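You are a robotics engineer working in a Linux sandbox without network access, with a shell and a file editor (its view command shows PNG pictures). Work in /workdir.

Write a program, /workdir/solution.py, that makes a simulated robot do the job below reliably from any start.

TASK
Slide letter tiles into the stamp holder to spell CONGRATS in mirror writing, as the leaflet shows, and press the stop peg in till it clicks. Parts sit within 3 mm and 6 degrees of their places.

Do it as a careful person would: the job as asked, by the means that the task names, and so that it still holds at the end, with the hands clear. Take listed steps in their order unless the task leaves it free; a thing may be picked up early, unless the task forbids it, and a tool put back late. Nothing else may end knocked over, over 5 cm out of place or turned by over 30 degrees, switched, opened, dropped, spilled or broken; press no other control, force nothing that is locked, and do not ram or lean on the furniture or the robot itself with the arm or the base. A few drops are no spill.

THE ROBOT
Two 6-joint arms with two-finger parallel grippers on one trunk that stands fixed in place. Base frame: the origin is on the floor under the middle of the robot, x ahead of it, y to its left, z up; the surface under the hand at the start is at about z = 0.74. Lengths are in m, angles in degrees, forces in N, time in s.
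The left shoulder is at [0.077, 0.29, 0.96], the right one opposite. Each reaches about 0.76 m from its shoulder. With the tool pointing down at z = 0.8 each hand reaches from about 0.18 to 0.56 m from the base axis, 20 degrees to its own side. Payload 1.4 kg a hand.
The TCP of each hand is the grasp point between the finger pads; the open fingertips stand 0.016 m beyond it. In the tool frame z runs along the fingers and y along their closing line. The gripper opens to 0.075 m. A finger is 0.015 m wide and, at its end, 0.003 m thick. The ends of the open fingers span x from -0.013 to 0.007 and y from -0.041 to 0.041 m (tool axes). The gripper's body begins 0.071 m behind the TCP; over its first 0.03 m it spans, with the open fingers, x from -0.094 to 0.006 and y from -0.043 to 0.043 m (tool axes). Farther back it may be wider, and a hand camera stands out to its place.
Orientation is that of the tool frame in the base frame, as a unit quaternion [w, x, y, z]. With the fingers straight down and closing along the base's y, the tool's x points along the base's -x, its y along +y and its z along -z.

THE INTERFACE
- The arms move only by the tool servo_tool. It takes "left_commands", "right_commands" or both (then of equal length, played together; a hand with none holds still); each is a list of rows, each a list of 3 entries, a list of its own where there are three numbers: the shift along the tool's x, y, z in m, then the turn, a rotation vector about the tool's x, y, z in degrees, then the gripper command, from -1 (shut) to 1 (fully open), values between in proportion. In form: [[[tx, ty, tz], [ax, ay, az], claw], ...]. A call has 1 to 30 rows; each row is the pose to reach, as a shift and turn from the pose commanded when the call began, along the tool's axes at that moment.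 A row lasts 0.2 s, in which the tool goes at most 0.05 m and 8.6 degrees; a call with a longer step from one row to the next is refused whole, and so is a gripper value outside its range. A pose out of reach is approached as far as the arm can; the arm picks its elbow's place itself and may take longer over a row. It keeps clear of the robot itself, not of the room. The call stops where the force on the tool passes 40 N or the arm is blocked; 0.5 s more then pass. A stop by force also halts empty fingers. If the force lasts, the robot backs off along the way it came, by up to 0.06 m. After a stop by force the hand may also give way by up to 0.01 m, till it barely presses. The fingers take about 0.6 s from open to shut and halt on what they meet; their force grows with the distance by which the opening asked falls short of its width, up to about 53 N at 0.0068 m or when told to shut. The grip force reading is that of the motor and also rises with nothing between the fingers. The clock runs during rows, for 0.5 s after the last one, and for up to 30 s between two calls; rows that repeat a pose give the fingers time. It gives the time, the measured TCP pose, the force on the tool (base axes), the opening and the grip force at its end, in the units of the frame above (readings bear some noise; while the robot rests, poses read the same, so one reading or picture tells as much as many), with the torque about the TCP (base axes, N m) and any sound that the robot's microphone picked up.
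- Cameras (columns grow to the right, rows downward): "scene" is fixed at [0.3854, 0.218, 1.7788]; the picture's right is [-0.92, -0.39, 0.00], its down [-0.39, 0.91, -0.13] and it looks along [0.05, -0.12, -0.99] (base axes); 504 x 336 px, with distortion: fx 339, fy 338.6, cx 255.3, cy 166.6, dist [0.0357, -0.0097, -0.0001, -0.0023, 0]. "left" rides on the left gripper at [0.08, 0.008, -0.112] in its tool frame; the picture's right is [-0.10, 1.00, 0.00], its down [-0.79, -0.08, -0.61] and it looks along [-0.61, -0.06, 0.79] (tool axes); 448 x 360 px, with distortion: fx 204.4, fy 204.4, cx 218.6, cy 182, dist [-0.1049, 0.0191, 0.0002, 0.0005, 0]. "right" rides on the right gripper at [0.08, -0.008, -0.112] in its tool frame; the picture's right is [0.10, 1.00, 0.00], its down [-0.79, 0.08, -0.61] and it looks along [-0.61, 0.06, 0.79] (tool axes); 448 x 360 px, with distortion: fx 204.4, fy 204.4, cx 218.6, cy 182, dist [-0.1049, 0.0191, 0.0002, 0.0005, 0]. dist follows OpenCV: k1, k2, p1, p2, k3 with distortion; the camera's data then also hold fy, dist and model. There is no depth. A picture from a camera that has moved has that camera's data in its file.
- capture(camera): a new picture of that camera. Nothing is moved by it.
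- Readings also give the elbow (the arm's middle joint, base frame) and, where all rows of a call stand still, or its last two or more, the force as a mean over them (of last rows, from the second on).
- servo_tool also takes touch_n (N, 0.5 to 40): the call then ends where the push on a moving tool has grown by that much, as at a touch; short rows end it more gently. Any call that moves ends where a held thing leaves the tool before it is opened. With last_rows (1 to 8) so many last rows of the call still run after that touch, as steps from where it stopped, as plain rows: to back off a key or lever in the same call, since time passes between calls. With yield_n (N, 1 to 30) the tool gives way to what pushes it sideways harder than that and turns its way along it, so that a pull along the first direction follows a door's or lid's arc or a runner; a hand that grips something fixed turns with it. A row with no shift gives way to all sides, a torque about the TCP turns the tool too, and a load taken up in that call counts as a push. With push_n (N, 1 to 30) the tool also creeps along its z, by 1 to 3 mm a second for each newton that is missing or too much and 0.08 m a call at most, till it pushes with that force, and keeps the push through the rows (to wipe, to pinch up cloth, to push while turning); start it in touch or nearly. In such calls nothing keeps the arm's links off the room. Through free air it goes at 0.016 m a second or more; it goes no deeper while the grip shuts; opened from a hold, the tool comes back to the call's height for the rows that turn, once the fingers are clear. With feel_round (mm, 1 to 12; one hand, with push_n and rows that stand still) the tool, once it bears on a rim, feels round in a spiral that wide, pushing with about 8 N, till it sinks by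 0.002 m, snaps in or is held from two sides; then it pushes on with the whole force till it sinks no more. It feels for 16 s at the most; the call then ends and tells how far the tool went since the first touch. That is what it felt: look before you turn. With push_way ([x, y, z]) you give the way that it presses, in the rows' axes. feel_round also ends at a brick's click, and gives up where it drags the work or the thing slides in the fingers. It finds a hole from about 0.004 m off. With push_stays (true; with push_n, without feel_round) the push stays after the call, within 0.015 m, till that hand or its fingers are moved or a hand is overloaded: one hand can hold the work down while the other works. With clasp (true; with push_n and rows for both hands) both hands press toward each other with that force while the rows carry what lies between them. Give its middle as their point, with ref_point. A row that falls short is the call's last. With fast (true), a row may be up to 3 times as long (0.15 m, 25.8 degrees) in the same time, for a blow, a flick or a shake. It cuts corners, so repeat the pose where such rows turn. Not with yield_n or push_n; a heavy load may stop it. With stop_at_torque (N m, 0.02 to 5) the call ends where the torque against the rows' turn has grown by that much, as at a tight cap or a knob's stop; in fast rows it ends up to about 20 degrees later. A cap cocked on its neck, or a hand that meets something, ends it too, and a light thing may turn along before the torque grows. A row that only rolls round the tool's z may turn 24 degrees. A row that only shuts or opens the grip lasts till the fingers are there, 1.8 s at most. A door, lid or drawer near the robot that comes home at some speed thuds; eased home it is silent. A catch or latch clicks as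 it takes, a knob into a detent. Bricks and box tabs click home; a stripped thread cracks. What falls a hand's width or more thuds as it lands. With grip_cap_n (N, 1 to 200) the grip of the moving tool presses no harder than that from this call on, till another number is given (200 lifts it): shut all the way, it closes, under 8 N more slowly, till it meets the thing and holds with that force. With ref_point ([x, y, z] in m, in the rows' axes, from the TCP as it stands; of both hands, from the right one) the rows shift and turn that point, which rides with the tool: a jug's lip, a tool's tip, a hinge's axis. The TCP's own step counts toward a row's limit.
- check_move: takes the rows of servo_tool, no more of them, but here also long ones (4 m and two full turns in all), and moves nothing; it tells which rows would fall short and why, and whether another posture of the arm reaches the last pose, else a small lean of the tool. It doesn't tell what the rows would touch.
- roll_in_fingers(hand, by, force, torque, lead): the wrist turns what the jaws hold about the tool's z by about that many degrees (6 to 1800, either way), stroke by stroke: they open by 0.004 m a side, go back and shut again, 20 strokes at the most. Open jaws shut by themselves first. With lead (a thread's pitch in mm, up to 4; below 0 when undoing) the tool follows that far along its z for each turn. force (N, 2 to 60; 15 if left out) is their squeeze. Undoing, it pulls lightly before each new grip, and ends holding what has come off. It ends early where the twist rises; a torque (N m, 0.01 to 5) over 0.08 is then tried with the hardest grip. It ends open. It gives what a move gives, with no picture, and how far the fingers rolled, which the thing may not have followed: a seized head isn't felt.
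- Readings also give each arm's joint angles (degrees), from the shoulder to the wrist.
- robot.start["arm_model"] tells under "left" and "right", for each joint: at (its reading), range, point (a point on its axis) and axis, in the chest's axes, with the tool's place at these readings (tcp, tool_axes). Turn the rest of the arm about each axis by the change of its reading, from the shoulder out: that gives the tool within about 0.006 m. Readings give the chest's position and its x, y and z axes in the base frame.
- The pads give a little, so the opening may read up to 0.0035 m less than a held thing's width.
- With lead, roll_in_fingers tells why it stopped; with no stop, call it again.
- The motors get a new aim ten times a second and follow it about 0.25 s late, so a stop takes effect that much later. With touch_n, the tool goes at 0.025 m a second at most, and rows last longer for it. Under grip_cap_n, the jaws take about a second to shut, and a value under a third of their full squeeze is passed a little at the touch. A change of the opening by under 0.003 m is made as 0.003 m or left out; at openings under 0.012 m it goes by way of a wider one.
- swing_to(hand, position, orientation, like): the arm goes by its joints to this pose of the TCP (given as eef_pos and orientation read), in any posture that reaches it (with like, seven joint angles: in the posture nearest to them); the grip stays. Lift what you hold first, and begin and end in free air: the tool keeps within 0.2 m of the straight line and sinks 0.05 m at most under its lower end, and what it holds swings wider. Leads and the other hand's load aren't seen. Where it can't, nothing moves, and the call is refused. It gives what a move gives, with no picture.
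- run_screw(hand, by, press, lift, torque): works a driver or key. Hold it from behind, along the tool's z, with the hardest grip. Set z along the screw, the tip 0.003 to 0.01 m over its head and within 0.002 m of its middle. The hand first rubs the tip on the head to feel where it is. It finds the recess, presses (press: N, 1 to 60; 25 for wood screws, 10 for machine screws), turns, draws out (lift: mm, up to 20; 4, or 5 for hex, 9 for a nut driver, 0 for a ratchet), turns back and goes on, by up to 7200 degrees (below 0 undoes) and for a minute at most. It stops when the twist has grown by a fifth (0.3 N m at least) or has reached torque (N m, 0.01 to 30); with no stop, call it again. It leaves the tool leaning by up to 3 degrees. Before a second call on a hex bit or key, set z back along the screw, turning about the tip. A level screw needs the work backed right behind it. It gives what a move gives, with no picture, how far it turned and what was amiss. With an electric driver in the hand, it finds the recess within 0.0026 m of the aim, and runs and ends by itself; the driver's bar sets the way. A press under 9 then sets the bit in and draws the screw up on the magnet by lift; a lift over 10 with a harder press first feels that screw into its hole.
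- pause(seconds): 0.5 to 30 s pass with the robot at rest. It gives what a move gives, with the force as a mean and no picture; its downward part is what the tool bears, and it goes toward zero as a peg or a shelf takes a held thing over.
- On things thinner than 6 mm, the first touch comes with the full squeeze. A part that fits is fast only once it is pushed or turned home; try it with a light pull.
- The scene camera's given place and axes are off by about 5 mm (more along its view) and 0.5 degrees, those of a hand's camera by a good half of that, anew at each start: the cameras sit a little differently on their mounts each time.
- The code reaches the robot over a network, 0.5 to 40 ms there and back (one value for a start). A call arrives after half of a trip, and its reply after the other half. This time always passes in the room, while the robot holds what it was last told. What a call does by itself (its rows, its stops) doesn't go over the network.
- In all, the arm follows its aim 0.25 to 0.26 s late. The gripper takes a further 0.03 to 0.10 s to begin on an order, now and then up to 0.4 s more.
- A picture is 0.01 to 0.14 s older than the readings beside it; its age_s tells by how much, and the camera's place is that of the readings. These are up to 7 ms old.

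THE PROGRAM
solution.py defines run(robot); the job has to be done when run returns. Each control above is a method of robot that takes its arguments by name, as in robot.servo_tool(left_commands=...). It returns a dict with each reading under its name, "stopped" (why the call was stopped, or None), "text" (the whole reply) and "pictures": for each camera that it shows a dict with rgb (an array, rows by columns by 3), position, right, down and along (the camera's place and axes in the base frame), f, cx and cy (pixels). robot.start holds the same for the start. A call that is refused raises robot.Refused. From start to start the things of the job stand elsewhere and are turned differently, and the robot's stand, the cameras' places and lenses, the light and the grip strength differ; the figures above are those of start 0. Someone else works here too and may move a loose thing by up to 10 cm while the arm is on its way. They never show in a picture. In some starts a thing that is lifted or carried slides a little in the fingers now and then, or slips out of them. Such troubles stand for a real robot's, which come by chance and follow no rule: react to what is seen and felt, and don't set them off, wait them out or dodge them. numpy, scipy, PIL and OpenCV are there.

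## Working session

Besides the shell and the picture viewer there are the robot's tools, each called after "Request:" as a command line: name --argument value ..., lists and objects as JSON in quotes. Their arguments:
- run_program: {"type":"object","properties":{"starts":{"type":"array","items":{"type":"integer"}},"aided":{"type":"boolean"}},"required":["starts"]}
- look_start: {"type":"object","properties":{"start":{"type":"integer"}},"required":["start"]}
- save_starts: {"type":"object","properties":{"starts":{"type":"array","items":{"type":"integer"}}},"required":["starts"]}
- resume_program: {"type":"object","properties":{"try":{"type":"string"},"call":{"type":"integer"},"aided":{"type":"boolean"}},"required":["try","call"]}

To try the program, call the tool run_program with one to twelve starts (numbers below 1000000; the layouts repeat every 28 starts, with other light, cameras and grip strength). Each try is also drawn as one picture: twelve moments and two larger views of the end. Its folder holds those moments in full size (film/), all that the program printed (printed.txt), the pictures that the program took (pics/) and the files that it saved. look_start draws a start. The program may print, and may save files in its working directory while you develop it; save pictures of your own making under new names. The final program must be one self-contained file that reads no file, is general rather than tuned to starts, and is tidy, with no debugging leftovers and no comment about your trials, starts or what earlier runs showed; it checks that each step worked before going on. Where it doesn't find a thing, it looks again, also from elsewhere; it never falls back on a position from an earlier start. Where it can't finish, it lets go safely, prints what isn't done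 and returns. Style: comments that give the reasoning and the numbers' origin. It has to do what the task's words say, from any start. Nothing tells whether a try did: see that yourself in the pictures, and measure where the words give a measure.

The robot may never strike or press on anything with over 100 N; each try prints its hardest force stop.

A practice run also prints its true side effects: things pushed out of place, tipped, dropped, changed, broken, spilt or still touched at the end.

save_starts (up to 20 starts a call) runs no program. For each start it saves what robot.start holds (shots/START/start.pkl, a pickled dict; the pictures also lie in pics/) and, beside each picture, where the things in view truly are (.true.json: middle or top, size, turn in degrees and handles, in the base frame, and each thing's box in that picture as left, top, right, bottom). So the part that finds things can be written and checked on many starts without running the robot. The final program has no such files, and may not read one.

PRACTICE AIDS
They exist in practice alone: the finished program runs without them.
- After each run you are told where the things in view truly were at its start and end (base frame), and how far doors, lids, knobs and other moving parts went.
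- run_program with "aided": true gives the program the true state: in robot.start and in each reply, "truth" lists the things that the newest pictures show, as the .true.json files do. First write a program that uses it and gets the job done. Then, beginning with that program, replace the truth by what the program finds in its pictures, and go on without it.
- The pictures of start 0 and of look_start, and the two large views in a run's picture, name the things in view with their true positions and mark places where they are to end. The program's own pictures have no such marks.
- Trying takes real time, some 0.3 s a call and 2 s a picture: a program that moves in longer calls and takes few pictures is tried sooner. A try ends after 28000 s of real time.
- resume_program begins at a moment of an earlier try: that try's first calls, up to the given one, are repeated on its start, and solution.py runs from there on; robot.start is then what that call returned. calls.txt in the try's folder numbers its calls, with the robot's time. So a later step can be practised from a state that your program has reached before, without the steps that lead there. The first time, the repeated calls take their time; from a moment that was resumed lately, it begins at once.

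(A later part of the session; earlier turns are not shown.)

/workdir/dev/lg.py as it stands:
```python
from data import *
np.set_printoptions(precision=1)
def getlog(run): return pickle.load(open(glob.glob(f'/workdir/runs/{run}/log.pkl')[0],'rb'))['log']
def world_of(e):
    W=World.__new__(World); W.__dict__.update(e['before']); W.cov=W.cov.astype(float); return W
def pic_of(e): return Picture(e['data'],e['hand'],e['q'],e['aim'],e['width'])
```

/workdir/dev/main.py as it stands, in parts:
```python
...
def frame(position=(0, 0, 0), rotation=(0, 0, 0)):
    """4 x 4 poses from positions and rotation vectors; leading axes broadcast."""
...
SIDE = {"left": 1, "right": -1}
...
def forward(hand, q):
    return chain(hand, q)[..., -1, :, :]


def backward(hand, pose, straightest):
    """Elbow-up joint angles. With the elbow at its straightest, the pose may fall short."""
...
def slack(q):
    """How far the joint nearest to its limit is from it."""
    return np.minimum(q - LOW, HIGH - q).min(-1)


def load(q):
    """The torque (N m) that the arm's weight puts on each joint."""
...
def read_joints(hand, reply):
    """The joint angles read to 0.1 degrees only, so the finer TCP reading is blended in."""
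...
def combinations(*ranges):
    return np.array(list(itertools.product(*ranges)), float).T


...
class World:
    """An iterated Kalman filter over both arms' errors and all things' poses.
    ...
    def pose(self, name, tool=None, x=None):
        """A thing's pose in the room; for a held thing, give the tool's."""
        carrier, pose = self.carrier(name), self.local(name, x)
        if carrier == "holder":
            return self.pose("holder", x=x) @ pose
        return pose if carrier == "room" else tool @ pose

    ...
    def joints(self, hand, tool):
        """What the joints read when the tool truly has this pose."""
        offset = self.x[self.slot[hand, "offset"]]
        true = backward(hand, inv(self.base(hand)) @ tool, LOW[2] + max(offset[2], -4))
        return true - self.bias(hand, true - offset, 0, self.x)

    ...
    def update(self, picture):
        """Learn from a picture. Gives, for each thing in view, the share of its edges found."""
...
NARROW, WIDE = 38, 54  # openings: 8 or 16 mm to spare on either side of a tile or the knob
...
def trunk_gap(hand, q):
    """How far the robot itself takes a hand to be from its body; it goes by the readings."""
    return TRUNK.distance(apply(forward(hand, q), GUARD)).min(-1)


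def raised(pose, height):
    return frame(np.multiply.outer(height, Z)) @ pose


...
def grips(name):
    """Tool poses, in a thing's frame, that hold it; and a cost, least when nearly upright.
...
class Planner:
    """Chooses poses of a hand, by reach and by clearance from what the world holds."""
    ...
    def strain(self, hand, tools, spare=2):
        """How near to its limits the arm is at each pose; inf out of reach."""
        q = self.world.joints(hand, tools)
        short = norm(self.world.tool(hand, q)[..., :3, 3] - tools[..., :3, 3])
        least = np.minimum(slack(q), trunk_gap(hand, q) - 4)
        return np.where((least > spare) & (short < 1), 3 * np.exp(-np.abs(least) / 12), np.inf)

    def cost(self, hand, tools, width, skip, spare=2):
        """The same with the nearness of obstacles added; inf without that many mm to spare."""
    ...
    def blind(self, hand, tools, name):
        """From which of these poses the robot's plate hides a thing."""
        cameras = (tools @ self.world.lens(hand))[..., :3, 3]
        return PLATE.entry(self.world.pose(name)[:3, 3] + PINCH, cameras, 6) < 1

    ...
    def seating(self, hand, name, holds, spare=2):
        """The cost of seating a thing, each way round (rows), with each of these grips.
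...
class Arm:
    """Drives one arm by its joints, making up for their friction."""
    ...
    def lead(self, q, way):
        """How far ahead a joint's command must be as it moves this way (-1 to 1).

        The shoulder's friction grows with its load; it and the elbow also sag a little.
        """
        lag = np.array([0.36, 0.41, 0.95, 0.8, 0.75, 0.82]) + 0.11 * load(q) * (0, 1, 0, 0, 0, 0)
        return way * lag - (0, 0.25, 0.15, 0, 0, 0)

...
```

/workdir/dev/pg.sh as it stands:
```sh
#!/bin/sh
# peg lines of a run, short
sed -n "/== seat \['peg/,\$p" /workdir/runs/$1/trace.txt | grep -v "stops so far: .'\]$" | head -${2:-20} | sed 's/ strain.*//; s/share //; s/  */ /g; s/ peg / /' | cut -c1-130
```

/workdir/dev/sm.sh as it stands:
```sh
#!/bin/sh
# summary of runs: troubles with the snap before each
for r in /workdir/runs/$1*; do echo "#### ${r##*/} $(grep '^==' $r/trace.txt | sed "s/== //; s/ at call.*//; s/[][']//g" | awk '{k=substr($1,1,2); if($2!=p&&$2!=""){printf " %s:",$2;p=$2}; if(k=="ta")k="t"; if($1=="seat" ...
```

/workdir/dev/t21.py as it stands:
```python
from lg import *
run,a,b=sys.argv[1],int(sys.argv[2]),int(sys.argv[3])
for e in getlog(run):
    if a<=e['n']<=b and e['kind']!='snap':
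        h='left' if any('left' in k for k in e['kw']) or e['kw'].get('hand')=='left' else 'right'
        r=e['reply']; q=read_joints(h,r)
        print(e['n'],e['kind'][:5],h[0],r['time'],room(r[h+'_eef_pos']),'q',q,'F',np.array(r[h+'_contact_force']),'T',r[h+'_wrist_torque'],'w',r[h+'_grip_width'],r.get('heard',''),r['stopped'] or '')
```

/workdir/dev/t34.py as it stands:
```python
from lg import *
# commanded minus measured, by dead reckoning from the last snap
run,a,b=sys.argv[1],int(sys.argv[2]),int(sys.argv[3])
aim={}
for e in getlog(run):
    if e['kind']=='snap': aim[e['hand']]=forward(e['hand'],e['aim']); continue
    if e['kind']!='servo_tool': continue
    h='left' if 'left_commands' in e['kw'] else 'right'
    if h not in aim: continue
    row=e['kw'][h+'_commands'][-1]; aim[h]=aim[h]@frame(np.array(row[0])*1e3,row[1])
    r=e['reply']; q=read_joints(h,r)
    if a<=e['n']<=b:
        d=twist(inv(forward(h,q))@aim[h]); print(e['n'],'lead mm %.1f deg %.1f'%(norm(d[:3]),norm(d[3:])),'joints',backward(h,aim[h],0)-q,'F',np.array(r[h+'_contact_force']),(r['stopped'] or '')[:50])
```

Request:
resume_program --try "022_start8" --call 528 --aided true

```text
start 8: the program ran to its end; ended at 1030 s after 61 calls; force stops 0; side effects: none; picture: runs/023_start8/film.png
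truly, at the start (base frame, m): stamp holder middle [0.431, 0.024, 0.751], turned 159.0 degrees; letter s tile middle [0.572, -0.061, 0.752], turned -135.0 degrees; letter t tile middle [0.344, -0.12, 0.752], turned 137.0 degrees; letter a tile middle [0.409, -0.11, 0.752], turned 58.0 degrees; letter r tile middle [0.492, -0.136, 0.752], turned -55.0 degrees; letter g tile middle [0.176, -0.238, 0.752], turned -37.0 degrees; letter n tile middle [0.249, -0.291, 0.752], turned 56.0 degrees; letter o tile middle [0.608, 0.007, 0.752], turned -119.0 degrees; letter c tile middle [0.606, 0.14, 0.752], turned 45.0 degrees; teal stop peg middle [0.24, -0.086, 0.761], turned 117.0 degrees; letter y tile middle [0.368, -0.205, 0.752], turned -119.0 degrees; peg block middle [0.24, -0.086, 0.747], turned -153.0 degrees; stamp leaflet middle [0.608, -0.233, 0.873], turned -133.0 degrees; red velvet bar middle [0.152, -0.4, 0.753], turned -126.0 degrees; letter e tile middle [0.552, 0.078, 0.752], turned -144.0 degrees
truly, at the end (base frame, m): stamp holder middle [0.431, 0.024, 0.751], turned 159.0 degrees; letter s tile middle [0.515, -0.008, 0.766], turned 159.0 degrees; letter t tile middle [0.495, 0.0, 0.766], turned 159.0 degrees; letter a tile middle [0.475, 0.007, 0.766], turned 159.0 degrees; letter r tile middle [0.454, 0.015, 0.766], turned 159.0 degrees; letter g tile middle [0.434, 0.023, 0.766], turned 159.0 degrees; letter n tile middle [0.414, 0.031, 0.766], turned -21.0 degrees; letter o tile middle [0.393, 0.039, 0.766], turned 159.0 degrees; letter c tile middle [0.373, 0.046, 0.766], turned 159.0 degrees; teal stop peg middle [0.35, 0.055, 0.761], turned 126.0 degrees; red velvet bar middle [0.152, -0.4, 0.753], turned -126.0 degrees; letter y tile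 middle [0.368, -0.205, 0.752], turned -119.0 degrees; stamp leaflet middle [0.608, -0.233, 0.873], turned -133.0 degrees
truly, parts that move: pink box inner wall turns from 90 (shut) to 0 (open) degrees: -0 at the start, -0 to -0 on the way, -0 at the end; pink box wall top turns from 90 (shut) to 0 (open) degrees: -0 at the start, -0 to -0 on the way, -0 at the end; pink box front wall turns from 90 (shut) to 0 (open) degrees: -0 at the start, -0 to -0 on the way, -0 at the end
```

```bash
cd /workdir; head -3 runs/023_start8/trace.txt | cut -c1-150; sh dev/pg.sh 023_start8 24
```

```text
resumed 022_start8:peg 926.2 926.2
 531 _init2 l  w38.0  F [-0.1 -0.5 -1.5] strain [ 0.   0.1 -0.   0.5  0.1  0.1]
 533 _init2 r  w54.1  F [ 0.4  0.5 -0.3] strain [ 0.1 -0.1  0.  -0.2  0.8  0.3]
== seat ['peg'] at call 548
 551 seat l w20.7 0.96 h 0.95 est [ 91.5 1.3 40.4 -0.1 0.2 179.9] true [90.8 0.6] z41 yaw-33 tilt0 F [ 0.3 -0.1 1. ]
 554 seat l w20.5 1.00 h 0.97 est [ 91.2 1.3 18.7 0.1 0.3 179.7] true [90.8 0.6] z19 yaw-33 tilt0 F [-0.2 -0.4 1.9]
 563 seat l w20.5 0.96 h 0.97 est [ 87.2 0.1 17.4 1.6 -0.1 179.6] true [86.7 0.1] z17 yaw-34 tilt1 F [ 3.3 -2. -0.6]
 566 seat l w20.5 1.00 h 0.97 est [ 87.1 0.5 13.1 0.5 0.1 179.8] true [86.7 0.1] z13 yaw-33 tilt0 F [-3.9 3.6 3.2]
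== lock ['peg'] at call 566
 573 lock l w20.5 1.00 h 1.00 est [ 87.1 0.4 10.3 0.1 -0.1 179.9] true [86.7 0.1] z10 yaw-33 tilt0 F [-1. 1.1 1. ]
 call 579 servo_tool ['heard: snap']
 584 let_go l w37.7 1.00 h 1.00 est [ 87.1 0.1 5.8 0. 0. 180. ] true [86.7 0.1] z6 yaw-33 tilt0 F [-1.2 0.4 -1.7]
end {}
cpu 20 calls 587
```

Request:
resume_program --try "022_start12" --call 498 --aided true

```text
start 12: the program ran to its end; ended at 953 s after 50 calls; force stops 0; side effects: none; picture: runs/024_start12/film.png
truly, at the start (base frame, m): stamp holder middle [0.328, 0.013, 0.751], turned -148.0 degrees; letter s tile middle [0.572, -0.009, 0.752], turned -150.0 degrees; letter t tile middle [0.37, -0.079, 0.752], turned 179.0 degrees; letter a tile middle [0.206, -0.076, 0.752], turned 8.0 degrees; letter r tile middle [0.469, -0.235, 0.752], turned 68.0 degrees; letter g tile middle [0.49, -0.084, 0.752], turned 104.0 degrees; letter n tile middle [0.44, -0.141, 0.752], turned -129.0 degrees; letter o tile middle [0.524, -0.202, 0.752], turned 51.0 degrees; letter c tile middle [0.447, 0.176, 0.752], turned 38.0 degrees; teal stop peg middle [0.188, -0.203, 0.761], turned 169.0 degrees; letter y tile middle [0.332, -0.24, 0.752], turned -119.0 degrees; peg block middle [0.188, -0.203, 0.747], turned -101.0 degrees; letter e tile middle [0.516, 0.042, 0.752], turned -144.0 degrees; stamp leaflet middle [0.637, -0.297, 0.873], turned -132.0 degrees
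truly, at the end (base frame, m): stamp holder middle [0.328, 0.013, 0.751], turned -148.0 degrees; letter s tile middle [0.404, 0.061, 0.766], turned 32.0 degrees; letter t tile middle [0.385, 0.049, 0.766], turned -148.0 degrees; letter a tile middle [0.367, 0.038, 0.766], turned -148.0 degrees; letter r tile middle [0.349, 0.026, 0.766], turned -148.0 degrees; letter g tile middle [0.33, 0.014, 0.766], turned -148.0 degrees; letter n tile middle [0.312, 0.003, 0.766], turned -148.0 degrees; letter o tile middle [0.293, -0.009, 0.766], turned -148.0 degrees; letter c tile middle [0.275, -0.021, 0.766], turned -148.0 degrees; teal stop peg middle [0.188, -0.203, 0.761], turned 169.0 degrees; letter y tile middle [0.332, -0.24, 0.752], turned -119.0 degrees; peg block middle [0.188, -0.203, 0.747], turned -101.0 degrees
no grip can bring the peg to its hole
no grip can bring the peg to its hole
no grip can bring the peg to its hole
no grip can bring the peg to its hole
no grip can bring the peg to its hole
no grip can bring the peg to its hole
no grip can bring the peg to its hole
no grip can bring the peg to its hole
Not done: peg, holder
```

Request:
resume_program --try "022_start7" --call 774 --aided true

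```text
start 7: the program ran to its end; ended at 1546 s after 244 calls; force stops 4, the hardest at 41 N; side effects: none; picture: runs/025_start7/film.png
truly, at the start (base frame, m): stamp holder middle [0.627, 0.096, 0.751], turned -31.0 degrees; letter s tile middle [0.464, -0.039, 0.752], turned -97.0 degrees; letter t tile middle [0.271, -0.117, 0.752], turned -110.0 degrees; letter a tile middle [0.533, -0.014, 0.752], turned -72.0 degrees; letter r tile middle [0.227, -0.025, 0.752], turned 124.0 degrees; letter g tile middle [0.395, 0.113, 0.752], turned -82.0 degrees; letter n tile middle [0.382, -0.114, 0.752], turned -140.0 degrees; letter o tile middle [0.39, -0.213, 0.752], turned 130.0 degrees; letter c tile middle [0.283, -0.054, 0.752], turned -84.0 degrees; teal stop peg middle [0.278, -0.275, 0.761], turned 145.0 degrees; letter e tile middle [0.516, 0.042, 0.752], turned -144.0 degrees; letter y tile middle [0.332, -0.24, 0.752], turned -119.0 degrees; peg block middle [0.278, -0.275, 0.747], turned -125.0 degrees
truly, at the end (base frame, m): stamp holder middle [0.633, 0.094, 0.751], turned -31.0 degrees; letter s tile middle [0.556, 0.14, 0.766], turned -31.0 degrees; letter t tile middle [0.575, 0.129, 0.766], turned -31.0 degrees; letter a tile middle [0.594, 0.117, 0.766], turned -31.0 degrees; letter r tile middle [0.613, 0.106, 0.766], turned -30.0 degrees; letter g tile middle [0.632, 0.095, 0.766], turned -30.0 degrees; letter n tile middle [0.65, 0.084, 0.766], turned -30.0 degrees; letter o tile middle [0.67, 0.072, 0.766], turned 149.0 degrees; letter c tile middle [0.689, 0.061, 0.766], turned -31.0 degrees; teal stop peg middle [0.708, 0.05, 0.761], turned -156.0 degrees; peg block middle [0.278, -0.275, 0.747],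 turned -125.0 degrees; letter y tile middle [0.332, -0.24, 0.752], turned -119.0 degrees
truly, parts that move: pink box inner wall turns from 90 (shut) to 0 (open) degrees: -0 at the start, -0 to -0 on the way, -0 at the end
stopped in row 3 (left hand): the force on the tool passed its limit at 41 N (the readings are from after the stop); the commanded pose is now the measured one
stopped in row 3 (left hand): the force on the tool passed its limit at 40 N (the readings are from after the stop); the commanded pose is now the measured one
stopped in row 3 (left hand): the force on the tool passed its limit at 40 N (the readings are from after the stop); the commanded pose is now the measured one
stopped in row 3 (left hand): the arm was blocked; the commanded pose is now the measured one
stopped in row 3 (left hand): the arm was blocked; the commanded pose is now the measured one
stopped in row 3 (left hand): the force on the tool passed its limit at 40 N (the readings are from after the stop); the commanded pose is now the measured one
```

```bash
cd /workdir; sh dev/pg.sh 025_start7 50 | cut -c1-135; cd dev; python t21.py 025_start7 0 2000 | awk 'NR>0' | wc -l
```

```text
== seat ['peg'] at call 802
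 806 seat l w20.4 0.95 h 0.87 est [89. -6.1 38.7 -0.1 0.5 -0.6] true [89.5 -5.4] z39 yaw-125 tilt1 F [ 1. -1.3 1.6]
 809 seat l w20.4 1.00 h 0.88 est [89.5 -4.6 17.2 0. 0.5 -0.4] true [90.6 -3.5] z17 yaw-125 tilt1 F [-2.1 -0.1 1.1]
 813 seat l w20.4 1.00 h 0.79 est [85.7 0.2 17.8 -0. 0.9 -3.5] true [86.6 1.1] z18 yaw-128 tilt1 F [-4.8 1.6 -0.2]
 817 seat l w20.4 1.00 h 0.85 est [87.5 0.3 18.7 -0.3 0.3 -2.7] true [88.8 1.3] z19 yaw-128 tilt0 F [-4.4 0.9 0.2]
 820 seat l w20.4 1.00 h 0.82 est [85.5 -0. 13.8 -0.6 0.1 0.1] true [86.6 1.1] z13 yaw-125 tilt1 F [ 7.8 -2.1 0.7]
== lock ['peg'] at call 820
 827 lock l w20.4 1.00 h 0.87 est [85.5 0.1 10. -0.4 -0.6 0.1] true [86.6 1.1] z9 yaw-125 tilt1 F [-9.2 3.4 0.5]
 call 832 servo_tool ['heard: snap']
 837 let_go l w38.2 1.00 h 0.87 est [87.1 0. 5.6 0. 0. -0. ] true [87.1 0.2] z6 yaw-125 tilt0 F [ 1.3 -0.1 -2.5]
== draw [] at call 837
 840 clasp l holder w75.0 0.86 h 0.86 est [-0. 0. 0. 0. 0. -0.] true [0. 0.] z0 yaw0 tilt0 F [ 2.1 -0.9 -0.4]
 844 clasp l holder w75.0 0.84 h 0.84 est [ 0. -0. 0. 0. 0. -0.] true [0. 0.] z0 yaw0 tilt0 F [0.8 0. 1. ]
 847 clasp l holder w75.0 0.94 h 0.94 est [0. 0. 0. 0. 0. 0.] true [0. 0.] z0 yaw0 tilt0 F [ 1. -1.2 1.4]
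 call 855 servo_tool ['stops so far: 1, the hardest at 41 N', 'stopped in row 3 (left hand): the force on the tool passed its limi
!! trouble stopped in row 3 (left hand): the force on the tool passed its limit at 41 N (the readings are from after the stop); th
== recover [] at call 855
 call 856 pause ['stops so far: 1, the hardest at 41 N']
 call 857 servo_tool ['stops so far: 1, the hardest at 41 N']
 call 858 servo_tool ['stops so far: 1, the hardest at 41 N']
 call 859 swing_to ['stops so far: 1, the hardest at 41 N']
 call 860 pause ['stops so far: 1, the hardest at 41 N']
 861 recover l w74.0 F [ 0.3 0. -0.3]
== draw [] at call 861
 call 862 servo_tool ['stops so far: 1, the hardest at 41 N']
 call 863 pause ['stops so far: 1, the hardest at 41 N']
 864 clasp l holder w74.0 0.88 h 0.88 est [ 0. 0. 0. 0. 0. -0.] true [0. 0.] z0 yaw0 tilt0 F [ 1.5 -0.5 0.3]
 call 865 servo_tool ['stops so far: 1, the hardest at 41 N']
 call 866 servo_tool ['stops so far: 1, the hardest at 41 N']
 call 867 pause ['stops so far: 1, the hardest at 41 N']
 call 868 pause ['stops so far: 1, the hardest at 41 N']
 869 clasp l holder w74.0 0.89 h 0.89 est [-0. 0. 0. 0. 0. 0.] true [0. 0.] z0 yaw0 tilt0 F [-0.2 -0.4 2. ]
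 call 870 servo_tool ['stops so far: 1, the hardest at 41 N']
 call 871 servo_tool ['stops so far: 1, the hardest at 41 N']
 call 872 servo_tool ['stops so far: 1, the hardest at 41 N']
 call 873 servo_tool ['stops so far: 1, the hardest at 41 N']
 call 874 servo_tool ['stops so far: 1, the hardest at 41 N']
 call 875 servo_tool ['stops so far: 1, the hardest at 41 N']
 call 876 servo_tool ['stops so far: 2, the hardest at 41 N', 'stopped in row 3 (left hand): the force on the tool passed its limi
!! trouble stopped in row 3 (left hand): the force on the tool passed its limit at 40 N (the readings are from after the stop); th
== recover [] at call 876
 call 877 pause ['stops so far: 2, the hardest at 41 N']
 call 878 servo_tool ['stops so far: 2, the hardest at 41 N']
 call 879 servo_tool ['stops so far: 2, the hardest at 41 N']
 call 880 swing_to ['stops so far: 2, the hardest at 41 N']
 call 881 pause ['stops so far: 2, the hardest at 41 N']
 882 recover l w74.0 F [ 1.4 -0.1 -0.3]
== draw [] at call 882
 call 883 servo_tool ['stops so far: 2, the hardest at 41 N']
 call 884 pause ['stops so far: 2, the hardest at 41 N']
203
```

```bash
cd /workdir/dev; python t34.py 025_start7 848 856 | cut -c1-150; python t21.py 025_start7 848 856 | cut -c1-120; echo; grep -n "== draw" -A6 ../runs/022_start7/trace.txt | head -9 | cut -c1-130; python t21.py 022_start7 66 85 | cut -c1-120; sh sm.sh 021_start7 | cut -c1-220
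```

```text
848 lead mm 16.9 deg 1.4 joints [ 0.3  1.3  1.1 -1.2  0.1 -0.2] F [-2.1 -0.5  5.8] 
849 lead mm 19.1 deg 1.9 joints [ 0.   3.1 -1.6 -3.4 -0.1 -0.6] F [-11.7   2.8   8.6] 
850 lead mm 33.4 deg 6.2 joints [ 0.   3.8 -1.8 -8.2  0.4 -1. ] F [-15.1   4.6  12.1] 
851 lead mm 49.1 deg 10.5 joints [ -0.2   4.3  -1.6 -13.3   0.7  -1.4] F [-19.4   5.7  14.5] 
852 lead mm 64.3 deg 14.5 joints [ -0.2   5.   -2.  -17.5   1.   -1.8] F [-22.1   8.   20. ] 
853 lead mm 79.7 deg 18.7 joints [ -0.3   5.6  -2.  -22.4   1.4  -2.1] F [-25.7  10.   22.2] 
854 lead mm 93.9 deg 22.6 joints [ -0.4   6.3  -2.3 -26.6   1.7  -2.4] F [-25.3  10.7  25.3] 
855 lead mm 111.7 deg 27.3 joints [ -0.5   7.5  -2.7 -32.2   2.1  -2.9] F [-0.1 -0.5  0.6] stopped in row 3 (left hand): the force on the too
848 servo l 1338.3 [543.5 133.2  30. ] q [-17.9  46.8  91.9   8.9   6.8  12.6] F [-2.1 -0.5  5.8] T [0.14, 0.12, 0.0] w 
849 servo l 1339.5 [544.1 131.2  29.3] q [-18.1  48.8  87.1  14.8   6.7  12.4] F [-11.7   2.8   8.6] T [0.2, -0.5, -0.1]
850 servo l 1340.6 [544.8 129.9  28.4] q [-18.5  50.9  82.3  20.2   5.9  12.4] F [-15.1   4.6  12.1] T [0.31, -0.48, -0.
851 servo l 1341.7 [545.7 129.7  28.2] q [-18.5  52.1  79.6  23.    5.8  12.4] F [-19.4   5.7  14.5] T [0.43, -0.46, -0.
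852 servo l 1342.8 [546.4 128.9  27.5] q [-18.6  52.6  78.8  23.7   5.7  12.4] F [-22.1   8.   20. ] T [0.37, -0.34, -0.
853 servo l 1344.0 [546.7 128.6  27.2] q [-18.6  53.   77.8  24.6   5.6  12.3] F [-25.7  10.   22.2] T [0.48, -0.42, -0.
854 servo l 1345.1 [547.6 128.1  27.1] q [-18.6  53.1  77.7  24.5   5.6  12.3] F [-25.3  10.7  25.3] T [0.35, 0.06, -0.3
855 servo l 1346.3 [545.1 129.9  29.8] q [-18.6  52.8  77.5  25.9   5.5  12.5] F [-0.1 -0.5  0.6] T [0.25, 0.18, 0.02] w
856 pause r 1347.3 [ 300.1 -341.6  385.2] q [ -9.9 -15.3  85.3  79.6  -0.    0.2] F [ 0.7  0.7 -0.3] T [0.05, -0.01, 0.0

3:== draw [] at call 59
4-  66 clasp l holder w74.4 share 0.92 h 0.92 est [-0.  0.  0.  0.  0. -0.] true [0. 0.] z0 yaw0 tilt0 F [-2.8  0.9 -0.2] strain [
5-  70 clasp l holder w74.4 share 0.87 h 0.87 est [0. 0. 0. 0. 0. 0.] true [0. 0.] z0 yaw0 tilt0 F [0.3 0.7 1.7] strain [-0.1  1.8
6-  75 clasp l holder w74.4 share 0.87 h 0.87 est [ 0. -0.  0.  0.  0. -0.] true [0. 0.] z0 yaw0 tilt0 F [2.  0.1 1.9] strain [-0.
7-  85 clasp l holder w74.4 share 0.86 h 0.86 est [-0.  0.  0.  0.  0.  0.] true [0. 0.] z0 yaw0 tilt0 F [-0.9 -0.3  1.4] strain [
8- 124 draw l  w74.8  F [ 0.2 -0.4 -1.8] strain [-0.1 -1.8 -1.4  1.5  0.1  0. ]
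9-== take ['S'] at call 124
67 servo l 134.3 [622.1  90.8  65.2] q [-19.6  64.3  49.4  33.6   5.8  10.5] F [-2.9  2.1  1.6] T [-0.03, 0.02, 0.09] w 
68 servo l 137.1 [620.9  92.1  33.1] q [-19.5  66.9  51.5  29.4   5.7  10.4] F [0.8 0.3 1.4] T [0.05, 0.06, 0.01] w 0.07
69 pause r 138.1 [ 300.  -342.1  385.7] q [ -9.8 -14.9  84.8  80.1   0.2   0.1] F [ 0.  -0.5  2. ] T [0.0, 0.02, 0.0] w 
71 servo l 139.8 [618.3  91.2  26.8] q [-19.6  67.5  51.7  29.2   5.8  10.4] F [0.9 0.  2.5] T [0.02, 0.08, -0.01] w 0.0
72 servo l 141.3 [622.3  88.1  34.5] q [-19.8  67.4  50.3  29.9   5.7  10.4] F [-4.9  2.6  0.7] T [-0.02, -0.02, 0.0] w 
73 servo l 142.8 [618.5  88.6  29.9] q [-19.9  67.6  50.7  30.1   5.7   9.9] F [ 1.4 -0.5  1.6] T [-0.01, -0.07, -0.02] 
74 pause r 143.8 [ 299.9 -341.8  385.5] q [ -9.8 -14.9  84.8  80.1   0.2   0.1] F [ 1.1 -0.3  0.3] T [-0.02, 0.02, -0.02
76 servo l 145.5 [624.2  86.8  39.1] q [-19.9  67.3  49.6  30.2   5.7  10.4] F [-9.5  3.   2.2] T [0.01, -0.06, 0.05] w 
77 servo l 147.1 [617.8  89.5  26.2] q [-19.9  67.7  51.2  29.6   5.8  11. ] F [ 1.4 -1.   0.2] T [0.01, 0.09, 0.05] w 0
78 servo l 148.6 [623.9  87.4  40.1] q [-19.9  67.4  49.   31.1   5.8  11. ] F [-7.9  2.9  0.9] T [-0.03, -0.01, 0.05] w
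79 servo l 150.1 [618.   89.1  26.3] q [-19.9  67.8  51.1  29.7   5.8  11.1] F [ 2.2 -1.   1.2] T [0.0, 0.07, 0.07] w 0.
80 servo l 151.7 [623.2  87.2  39.3] q [-19.9  67.4  49.1  31.    5.8  11.1] F [-6.7  3.5  1. ] T [0.0, -0.05, 0.02] w 0
81 servo l 153.2 [618.   92.2  25.1] q [-19.6  67.8  51.2  29.7   5.7  10.4] F [ 1.5 -1.1  1.4] T [0.07, 0.03, -0.05] w 
82 servo l 154.8 [622.9  91.1  35.5] q [-19.6  67.5  49.8  30.6   5.8  11. ] F [-7.2  1.2 -0.5] T [-0.01, -0.04, 0.03] w
83 servo l 156.3 [618.8  92.8  25.8] q [-19.5  67.8  51.2  29.6   5.8  11. ] F [-0.8  0.   0.6] T [0.0, 0.05, 0.03] w 0.
84 pause r 157.3 [ 299.8 -341.8  385.3] q [ -9.8 -15.   84.9  80.1   0.2   0.1] F [ 0.7 -0.5  1.1] T [-0.02, 0.0, -0.01]
#### 021_start7 su,dr, S:t,s,p,re,se,p,re,t,s,p,re,su,p,re,t,s,p,re,p, T:t,s,p,re,p, A:t,s,p,re,p, R:t,s,st,t,s,p,re,p, G:t,s,st,t,s,p,re,p, N:t,re,se,t,s,p,re,p, O:t,s,p, C:t,s,p, peg:t,s,re,su,s,re,s,re,s,re,s,re,s,re,
 142 slide l S w54.0 share 0.51 h 0.60 est [104.1 -1.1 14. 0. 0. 0.3] true [103.9 -1.8] z14 yaw0 tilt0 << S ?
 177 slide l S w53.6 share 1.00 h 0.88 est [103.2 -0.8 14. 0. 0. 0.3] true [103.1 -2.3] z14 yaw0 tilt0 << S stopped short
 216 slide l S w54.0 share 0.64 h 0.38 est [103.9 -0.9 14. 0. 0. 0. ] true [101.2 -1.1] z14 yaw6 tilt0 << holder ?
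 317 slide l S w53.6 share 0.92 h 0.93 est [96.1 -0. 14. 0. 0. 1.1] true [96.3 -0.4] z14 yaw10 tilt0 << S stopped short
 380 slide l S w53.6 share 1.00 h 0.86 est [-84.9 -0. 14. 0. 0. -0.1] true [-84.6 -0. ] z14 yaw0 tilt0 << S stopped short
 459 slide l T w54.0 share 1.00 h 0.90 est [-59.3 -0.2 14. 0. 0. 0.7] true [-59.5 0.2] z14 yaw2 tilt0 << T stopped short
 540 slide l A w53.8 share 0.70 h 0.90 est [-38.9 -0.2 14. 0. 0. 1.7] true [-38.9 0.1] z14 yaw2 tilt0 << A stopped short
 644 slide l R w54.4 share 0.93 h 0.83 est [-15.6 -0.1 14. 0. 0. -1.3] true [-16.1 0.2] z14 yaw-2 tilt0 << R stopped short
 739 slide l G w54.4 share 0.94 h 0.83 est [ 5.4 -0. 14. 0. 0. -0.4] true [ 5. -0.7] z14 yaw-2 tilt0 << G stopped short
 792 clasp l N w54.2 share 0.65 h -1.00 est [ -71.9 -287.8 0. -0. -0. -110.9] true [ -75.1 -287.4] z0 yaw-111 tilt0 << the fingers missed N
 868 slide l N w54.2 share 1.00 h 0.79 est [26.3 0.2 14. 0. 0. -1.8] true [25.5 -0.7] z14 yaw-3 tilt0 << N stopped short
1062 seat l peg w20.4 share 0.83 h 0.57 est [93.7 -0. 14.2 -0.2 -2.8 0.2] true [84.2 0.1] z12 yaw-124 tilt6 << holder ?
  call 1138 servo_tool ['left hand out of reach, approached as far as the arm can: row 24 (row 24: the arm would meet the other arm; short by 0.018 m 
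  call 1142 servo_tool ['left hand out of reach, approached as far as the arm can: row 1 (row 1: the arm would meet the other arm; short by 0.005 m an
  call 1146 servo_tool ['left hand out of reach, approached as far as the arm can: row 1 (row 1: the arm would meet the other arm; short by 0.03 m and
  call 1148 servo_tool ['left hand out of reach, approached as far as the arm can: row 1 (row 1: the arm would meet the other arm; short by 0.03 m and
end {'holder': [-40.0, 5.0, 0.0]}
cpu 100 calls 2832
```

```bash
cd /workdir/dev; cat > t38.py <<'E'
from lg import *
import glob,collections
np.set_printoptions(precision=2)
R=[]
for path in sorted(glob.glob('/workdir/runs/022_*')+glob.glob('/workdir/runs/021_*')):
    run=path.split('/')[-1]; aim={}; q={}
    for e in getlog(run):
        if e['kind']=='snap': aim[e['hand']]=forward(e['hand'],e['aim']); q[e['hand']]=e['q']; continue
        if e['kind']=='swing_to': aim.pop(e['kw']['hand'],None)
        if e['kind']!='servo_tool': continue
        h='left' if 'left_commands' in e['kw'] else 'right'
        if h not in aim: continue
        rows=e['kw'][h+'_commands']; row=rows[-1]; a0=backward(h,aim[h],0); aim[h]=aim[h]@frame(np.array(row[0])*1e3,row[1]); a1=backward(h,aim[h],0)
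        q1=read_joints(h,e['reply'])
        if e['reply']['stopped']: aim.pop(h); continue
        if len(rows)==5 and (np.abs(a1-a0)<0.003).sum()>=2:
            for j in range(6):
                if abs(a1[j]-a0[j])>0.003:
                    way=np.sign(a1[j]-q[h][j]); lead=Arm.lead(None,q[h],np.full(6,way))[j]
                    R.append((run,h,j,way,(a1[j]-q[h][j]-lead)*way,(q1[j]-q[h][j])*way,q[h][2]))
        q[h]=q1
pickle.dump(R,open('nudges.pkl','wb'))
G=collections.defaultdict(list)
for r in R: G[r[0],r[1]].append(r[2:])
for k,v in G.items():
    v=np.array(v,float); s=''
    for j in range(6):
        for w in (1,-1):
            m=(v[:,0]==j)&(v[:,1]==w); d=v[m,3]-v[m,2]
            s+=('%5.2f'%np.median(d) if m.sum()>1 else '   . ')+(' |' if w<0 else '')
    print(k[0].ljust(12),k[1][0],str(len(v)).rjust(4),s)
v=np.array([r[2:] for r in R],float)
for j in (1,2,3):
  for lo,hi in ((0,55),(55,80),(80,100),(100,170)):
    m=(v[:,0]==j)&(v[:,4]>lo)&(v[:,4]<=hi); print(j,lo,hi,m.sum(),[np.percentile((v[:,3]-v[:,2])[m&(v[:,1]==w)],(10,50,90)) for w in (1,-1) if (m&(v[:,1]==w)).any()])
E
python t38.py
```

```text
021_start7   l  316    . -2.69 |-24.13   .  |   . -16.96 |   . -7.57 |   .    .  |   .    .  |
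022_start12  l   13    . -0.11 |   .    .  |   .  0.88 |   .    .  |   .    .  |   .    .  |
022_start12  r   61 -0.05 0.06 |   .  0.10 |   .    .  |   . -0.01 |-0.18-0.11 |-0.06-0.03 |
022_start18  l   68 -0.18-0.17 |   .    .  | 1.15   .  |-0.34-0.28 |-0.33 0.03 |-0.12-0.02 |
022_start18  r   48 -0.19-0.13 |   . -0.01 |   .  0.13 | 0.25 0.06 |   . -0.27 |-0.11-0.03 |
022_start21  l  118  0.08-0.04 |   .    .  | 0.30-0.12 |-0.27-0.24 |-0.06-0.04 |-0.06-0.05 |
022_start21  r   41 -0.09-0.05 |   .    .  | 0.34 0.66 | 0.30-0.03 |   .    .  | 0.10 0.05 |
022_start22  r   18 -0.10   .  |   .    .  |   .  0.44 | 0.44-0.23 |-0.27   .  |   . -0.23 |
022_start22  l  287 -0.13-0.11 |-0.15-0.26 | 0.09 0.22 | 0.18-0.04 |-0.11-0.36 | 0.03 0.05 |
022_start7   l  672 -0.11-0.11 |-0.13-0.32 |-0.14 0.44 |-0.34-0.22 |-0.15-0.08 | 0.05-0.00 |
022_start8   r   69 -0.11-0.08 |-0.11-0.44 |   .  0.27 | 0.08 0.00 |-0.04-0.20 |-0.17-0.23 |
022_start8   l   26 -0.26-0.14 | 0.01   .  |   .    .  |   . -0.11 |   .    .  | 0.18 0.15 |
1 0 55 15 [array([-0.4 , -0.24,  0.23]), array([-0.51, -0.31, -0.21])]
1 55 80 115 [array([-24.94, -24.09, -23.17]), array([-0.51, -0.27, -0.14])]
1 80 100 8 [array([-0.23, -0.15,  0.01]), array([-0.15,  0.04,  0.18])]
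1 100 170 6 [array([-0.27, -0.19, -0.12]), array([-0.09,  0.04,  0.12])]
2 0 55 197 [array([-1.53, -0.11,  0.65]), array([-0.72,  0.49,  1.44])]
2 55 80 113 [array([-0.28,  0.03,  0.27]), array([-18.58, -16.69,   0.21])]
2 80 100 3 [array([0.03, 0.24, 0.29])]
2 100 170 2 [array([-0.13,  0.24,  0.61])]
3 0 55 197 [array([-1.48, -0.34,  0.41]), array([-0.55, -0.19,  0.28])]
3 55 80 141 [array([-0.45, -0.02,  0.38]), array([-8.07, -7.27,  0.07])]
3 80 100 20 [array([0.06, 0.26, 0.51]), array([-0.42, -0.09,  0.14])]
3 100 170 31 [array([-0.38, -0.06,  0.17]), array([-0.41, -0.14,  0.09])]
```

```bash
cd /workdir/dev; cat > t39.py <<'E'
from lg import *
st=pickle.load(open('st_022_start12_peg_take.pkl','rb'))
W=World.__new__(World); W.__dict__.update(st['world']); P=Planner(W); P.wall=st['wall']; P.vacated=st['vacated']
print(W.pose('peg')[:3,3],[W.x[W.slot[h,'offset']] for h in SIDE],[W.x[W.slot[h,'base']] for h in SIDE])
peg=frame(W.pose('peg')[:3,3])
holds,own=grips('peg'); yaw,tilt,x,hh=combinations(range(0,360,15),range(-30,51,5),[0],(0,4))
for hand in SIDE:
    tools=peg@holds; above=raised(tools,30)
    q=W.joints(hand,tools)
    why=np.where(slack(q)<2,'j',np.where(trunk_gap(hand,q)<6,'t',np.where(np.isinf(P.strain(hand,tools)),'r',np.where(np.isinf(P.cost(hand,tools,NARROW,['peg'])),'c',np.where(np.isinf(P.strain(hand,above,-2)),'a',np.where(P.blind(hand,tools,'peg'),'B',np.where(P.blind(hand,above,'peg'),'b','#')))))))
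    seat=P.seating(hand,'peg',holds[:34]).min(0).reshape(17,2)
    print(hand)
    for i,t in enumerate(range(-30,51,5)): print('%4d'%t,''.join(why.reshape(24,17,2)[:,i,1]),seat[i])
E
python t39.py
```

```text
[ 199.8 -202.     6. ] [array([ 0.9, -0.2,  0. , -0.1,  1.3,  2. ]), array([ 0.3,  0.1,  0.1, -5.2, -0.5, -0.1])] [array([ 7. ,  0. , -1.2,  0.1, -0.7,  0.1]), array([-6.5, -0.2,  2.3, -0.2, -0.7,  0. ])]
left
 -30 jjttjjjjjjjttjjjjjjjjjjj [inf inf]
 -25 jjtjjjjjjjjttjjjjjjjjjjj [inf inf]
 -20 jjtjjjjjjjjttjjjjjjjjjjj [inf inf]
 -15 jBtjjjjjjjjtttjjjjjjjjjj [inf 1.9]
 -10 jBtjjjjjjjjtttjjjjjjjjjj [inf 1.6]
  -5 jttjjjjjjjjjttjjjjjjjjjj [inf 1.4]
   0 jttjjjjjjjjjttjjjjjjjjjj [2.1 1.3]
   5 Bttjjjjjjjjjttttjjjjjjjt [2.2 1.5]
  10 tttjjjjjjjjjtttttttttttt [3.1 2.1]
  15 tttjjjjjjjjjtttttttttttt [inf inf]
  20 ttjjjjjjjjjjjttttttttttt [inf 3.7]
  25 ttjjjjjjjjjjjttttttttttt [3.4 2.5]
  30 ttjjjjjjjjjjjttttttttttt [2.5 1.9]
  35 ttjjjjjjjjjjjttttttttttt [2.1 1.5]
  40 tjjjjjjjjjjjjjtttttttttt [2.8 1.9]
  45 tjjjjjjjjjjjjjtttttttttt [inf 2.5]
  50 tjjjjjjjjjjjjjtttttttttt [inf inf]
right
 -30 ##tttttttttjjjjjjjttttt# [inf inf]
 -25 B#attttttttjjjjjjjjttttB [inf inf]
 -20 BBtttttttttjjjjjjjjttttB [inf inf]
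 -15 BBtttttttttjjjjjjjjttttB [inf 2.4]
 -10 BBtttttttttjjjjjjjjttttB [inf 1.8]
  -5 BBtttttttttjjjjjjjtttttB [inf 1.4]
   0 BBtttttttttjjjjjjjtttttt [1.9 1.1]
   5 Bttttttttttjjjjjjjjttttt [1.7 1.1]
  10 Btttttttttjjjjjjjjjttttt [2.1 1.5]
  15 ttttttttttjjjjjjjjjttttt [inf 2.5]
  20 tjjjjtttttjjjjjjjjjjtttt [inf inf]
  25 jjjjjjtttjjjjjjjjjjjtttj [inf inf]
  30 jjjjjjjttjjjjjjjjjjjtttj [inf inf]
  35 jjjjjjjttjjjjjjjjjjjjttj [inf inf]
  40 jjjjjjjtjjjjjjjjjjjjjttj [inf inf]
  45 jjjjjjjtjjjjjjjjjjjjjjtj [inf inf]
  50 jjjjjjjjjjjjjjjjjjjjjjtj [inf inf]
```

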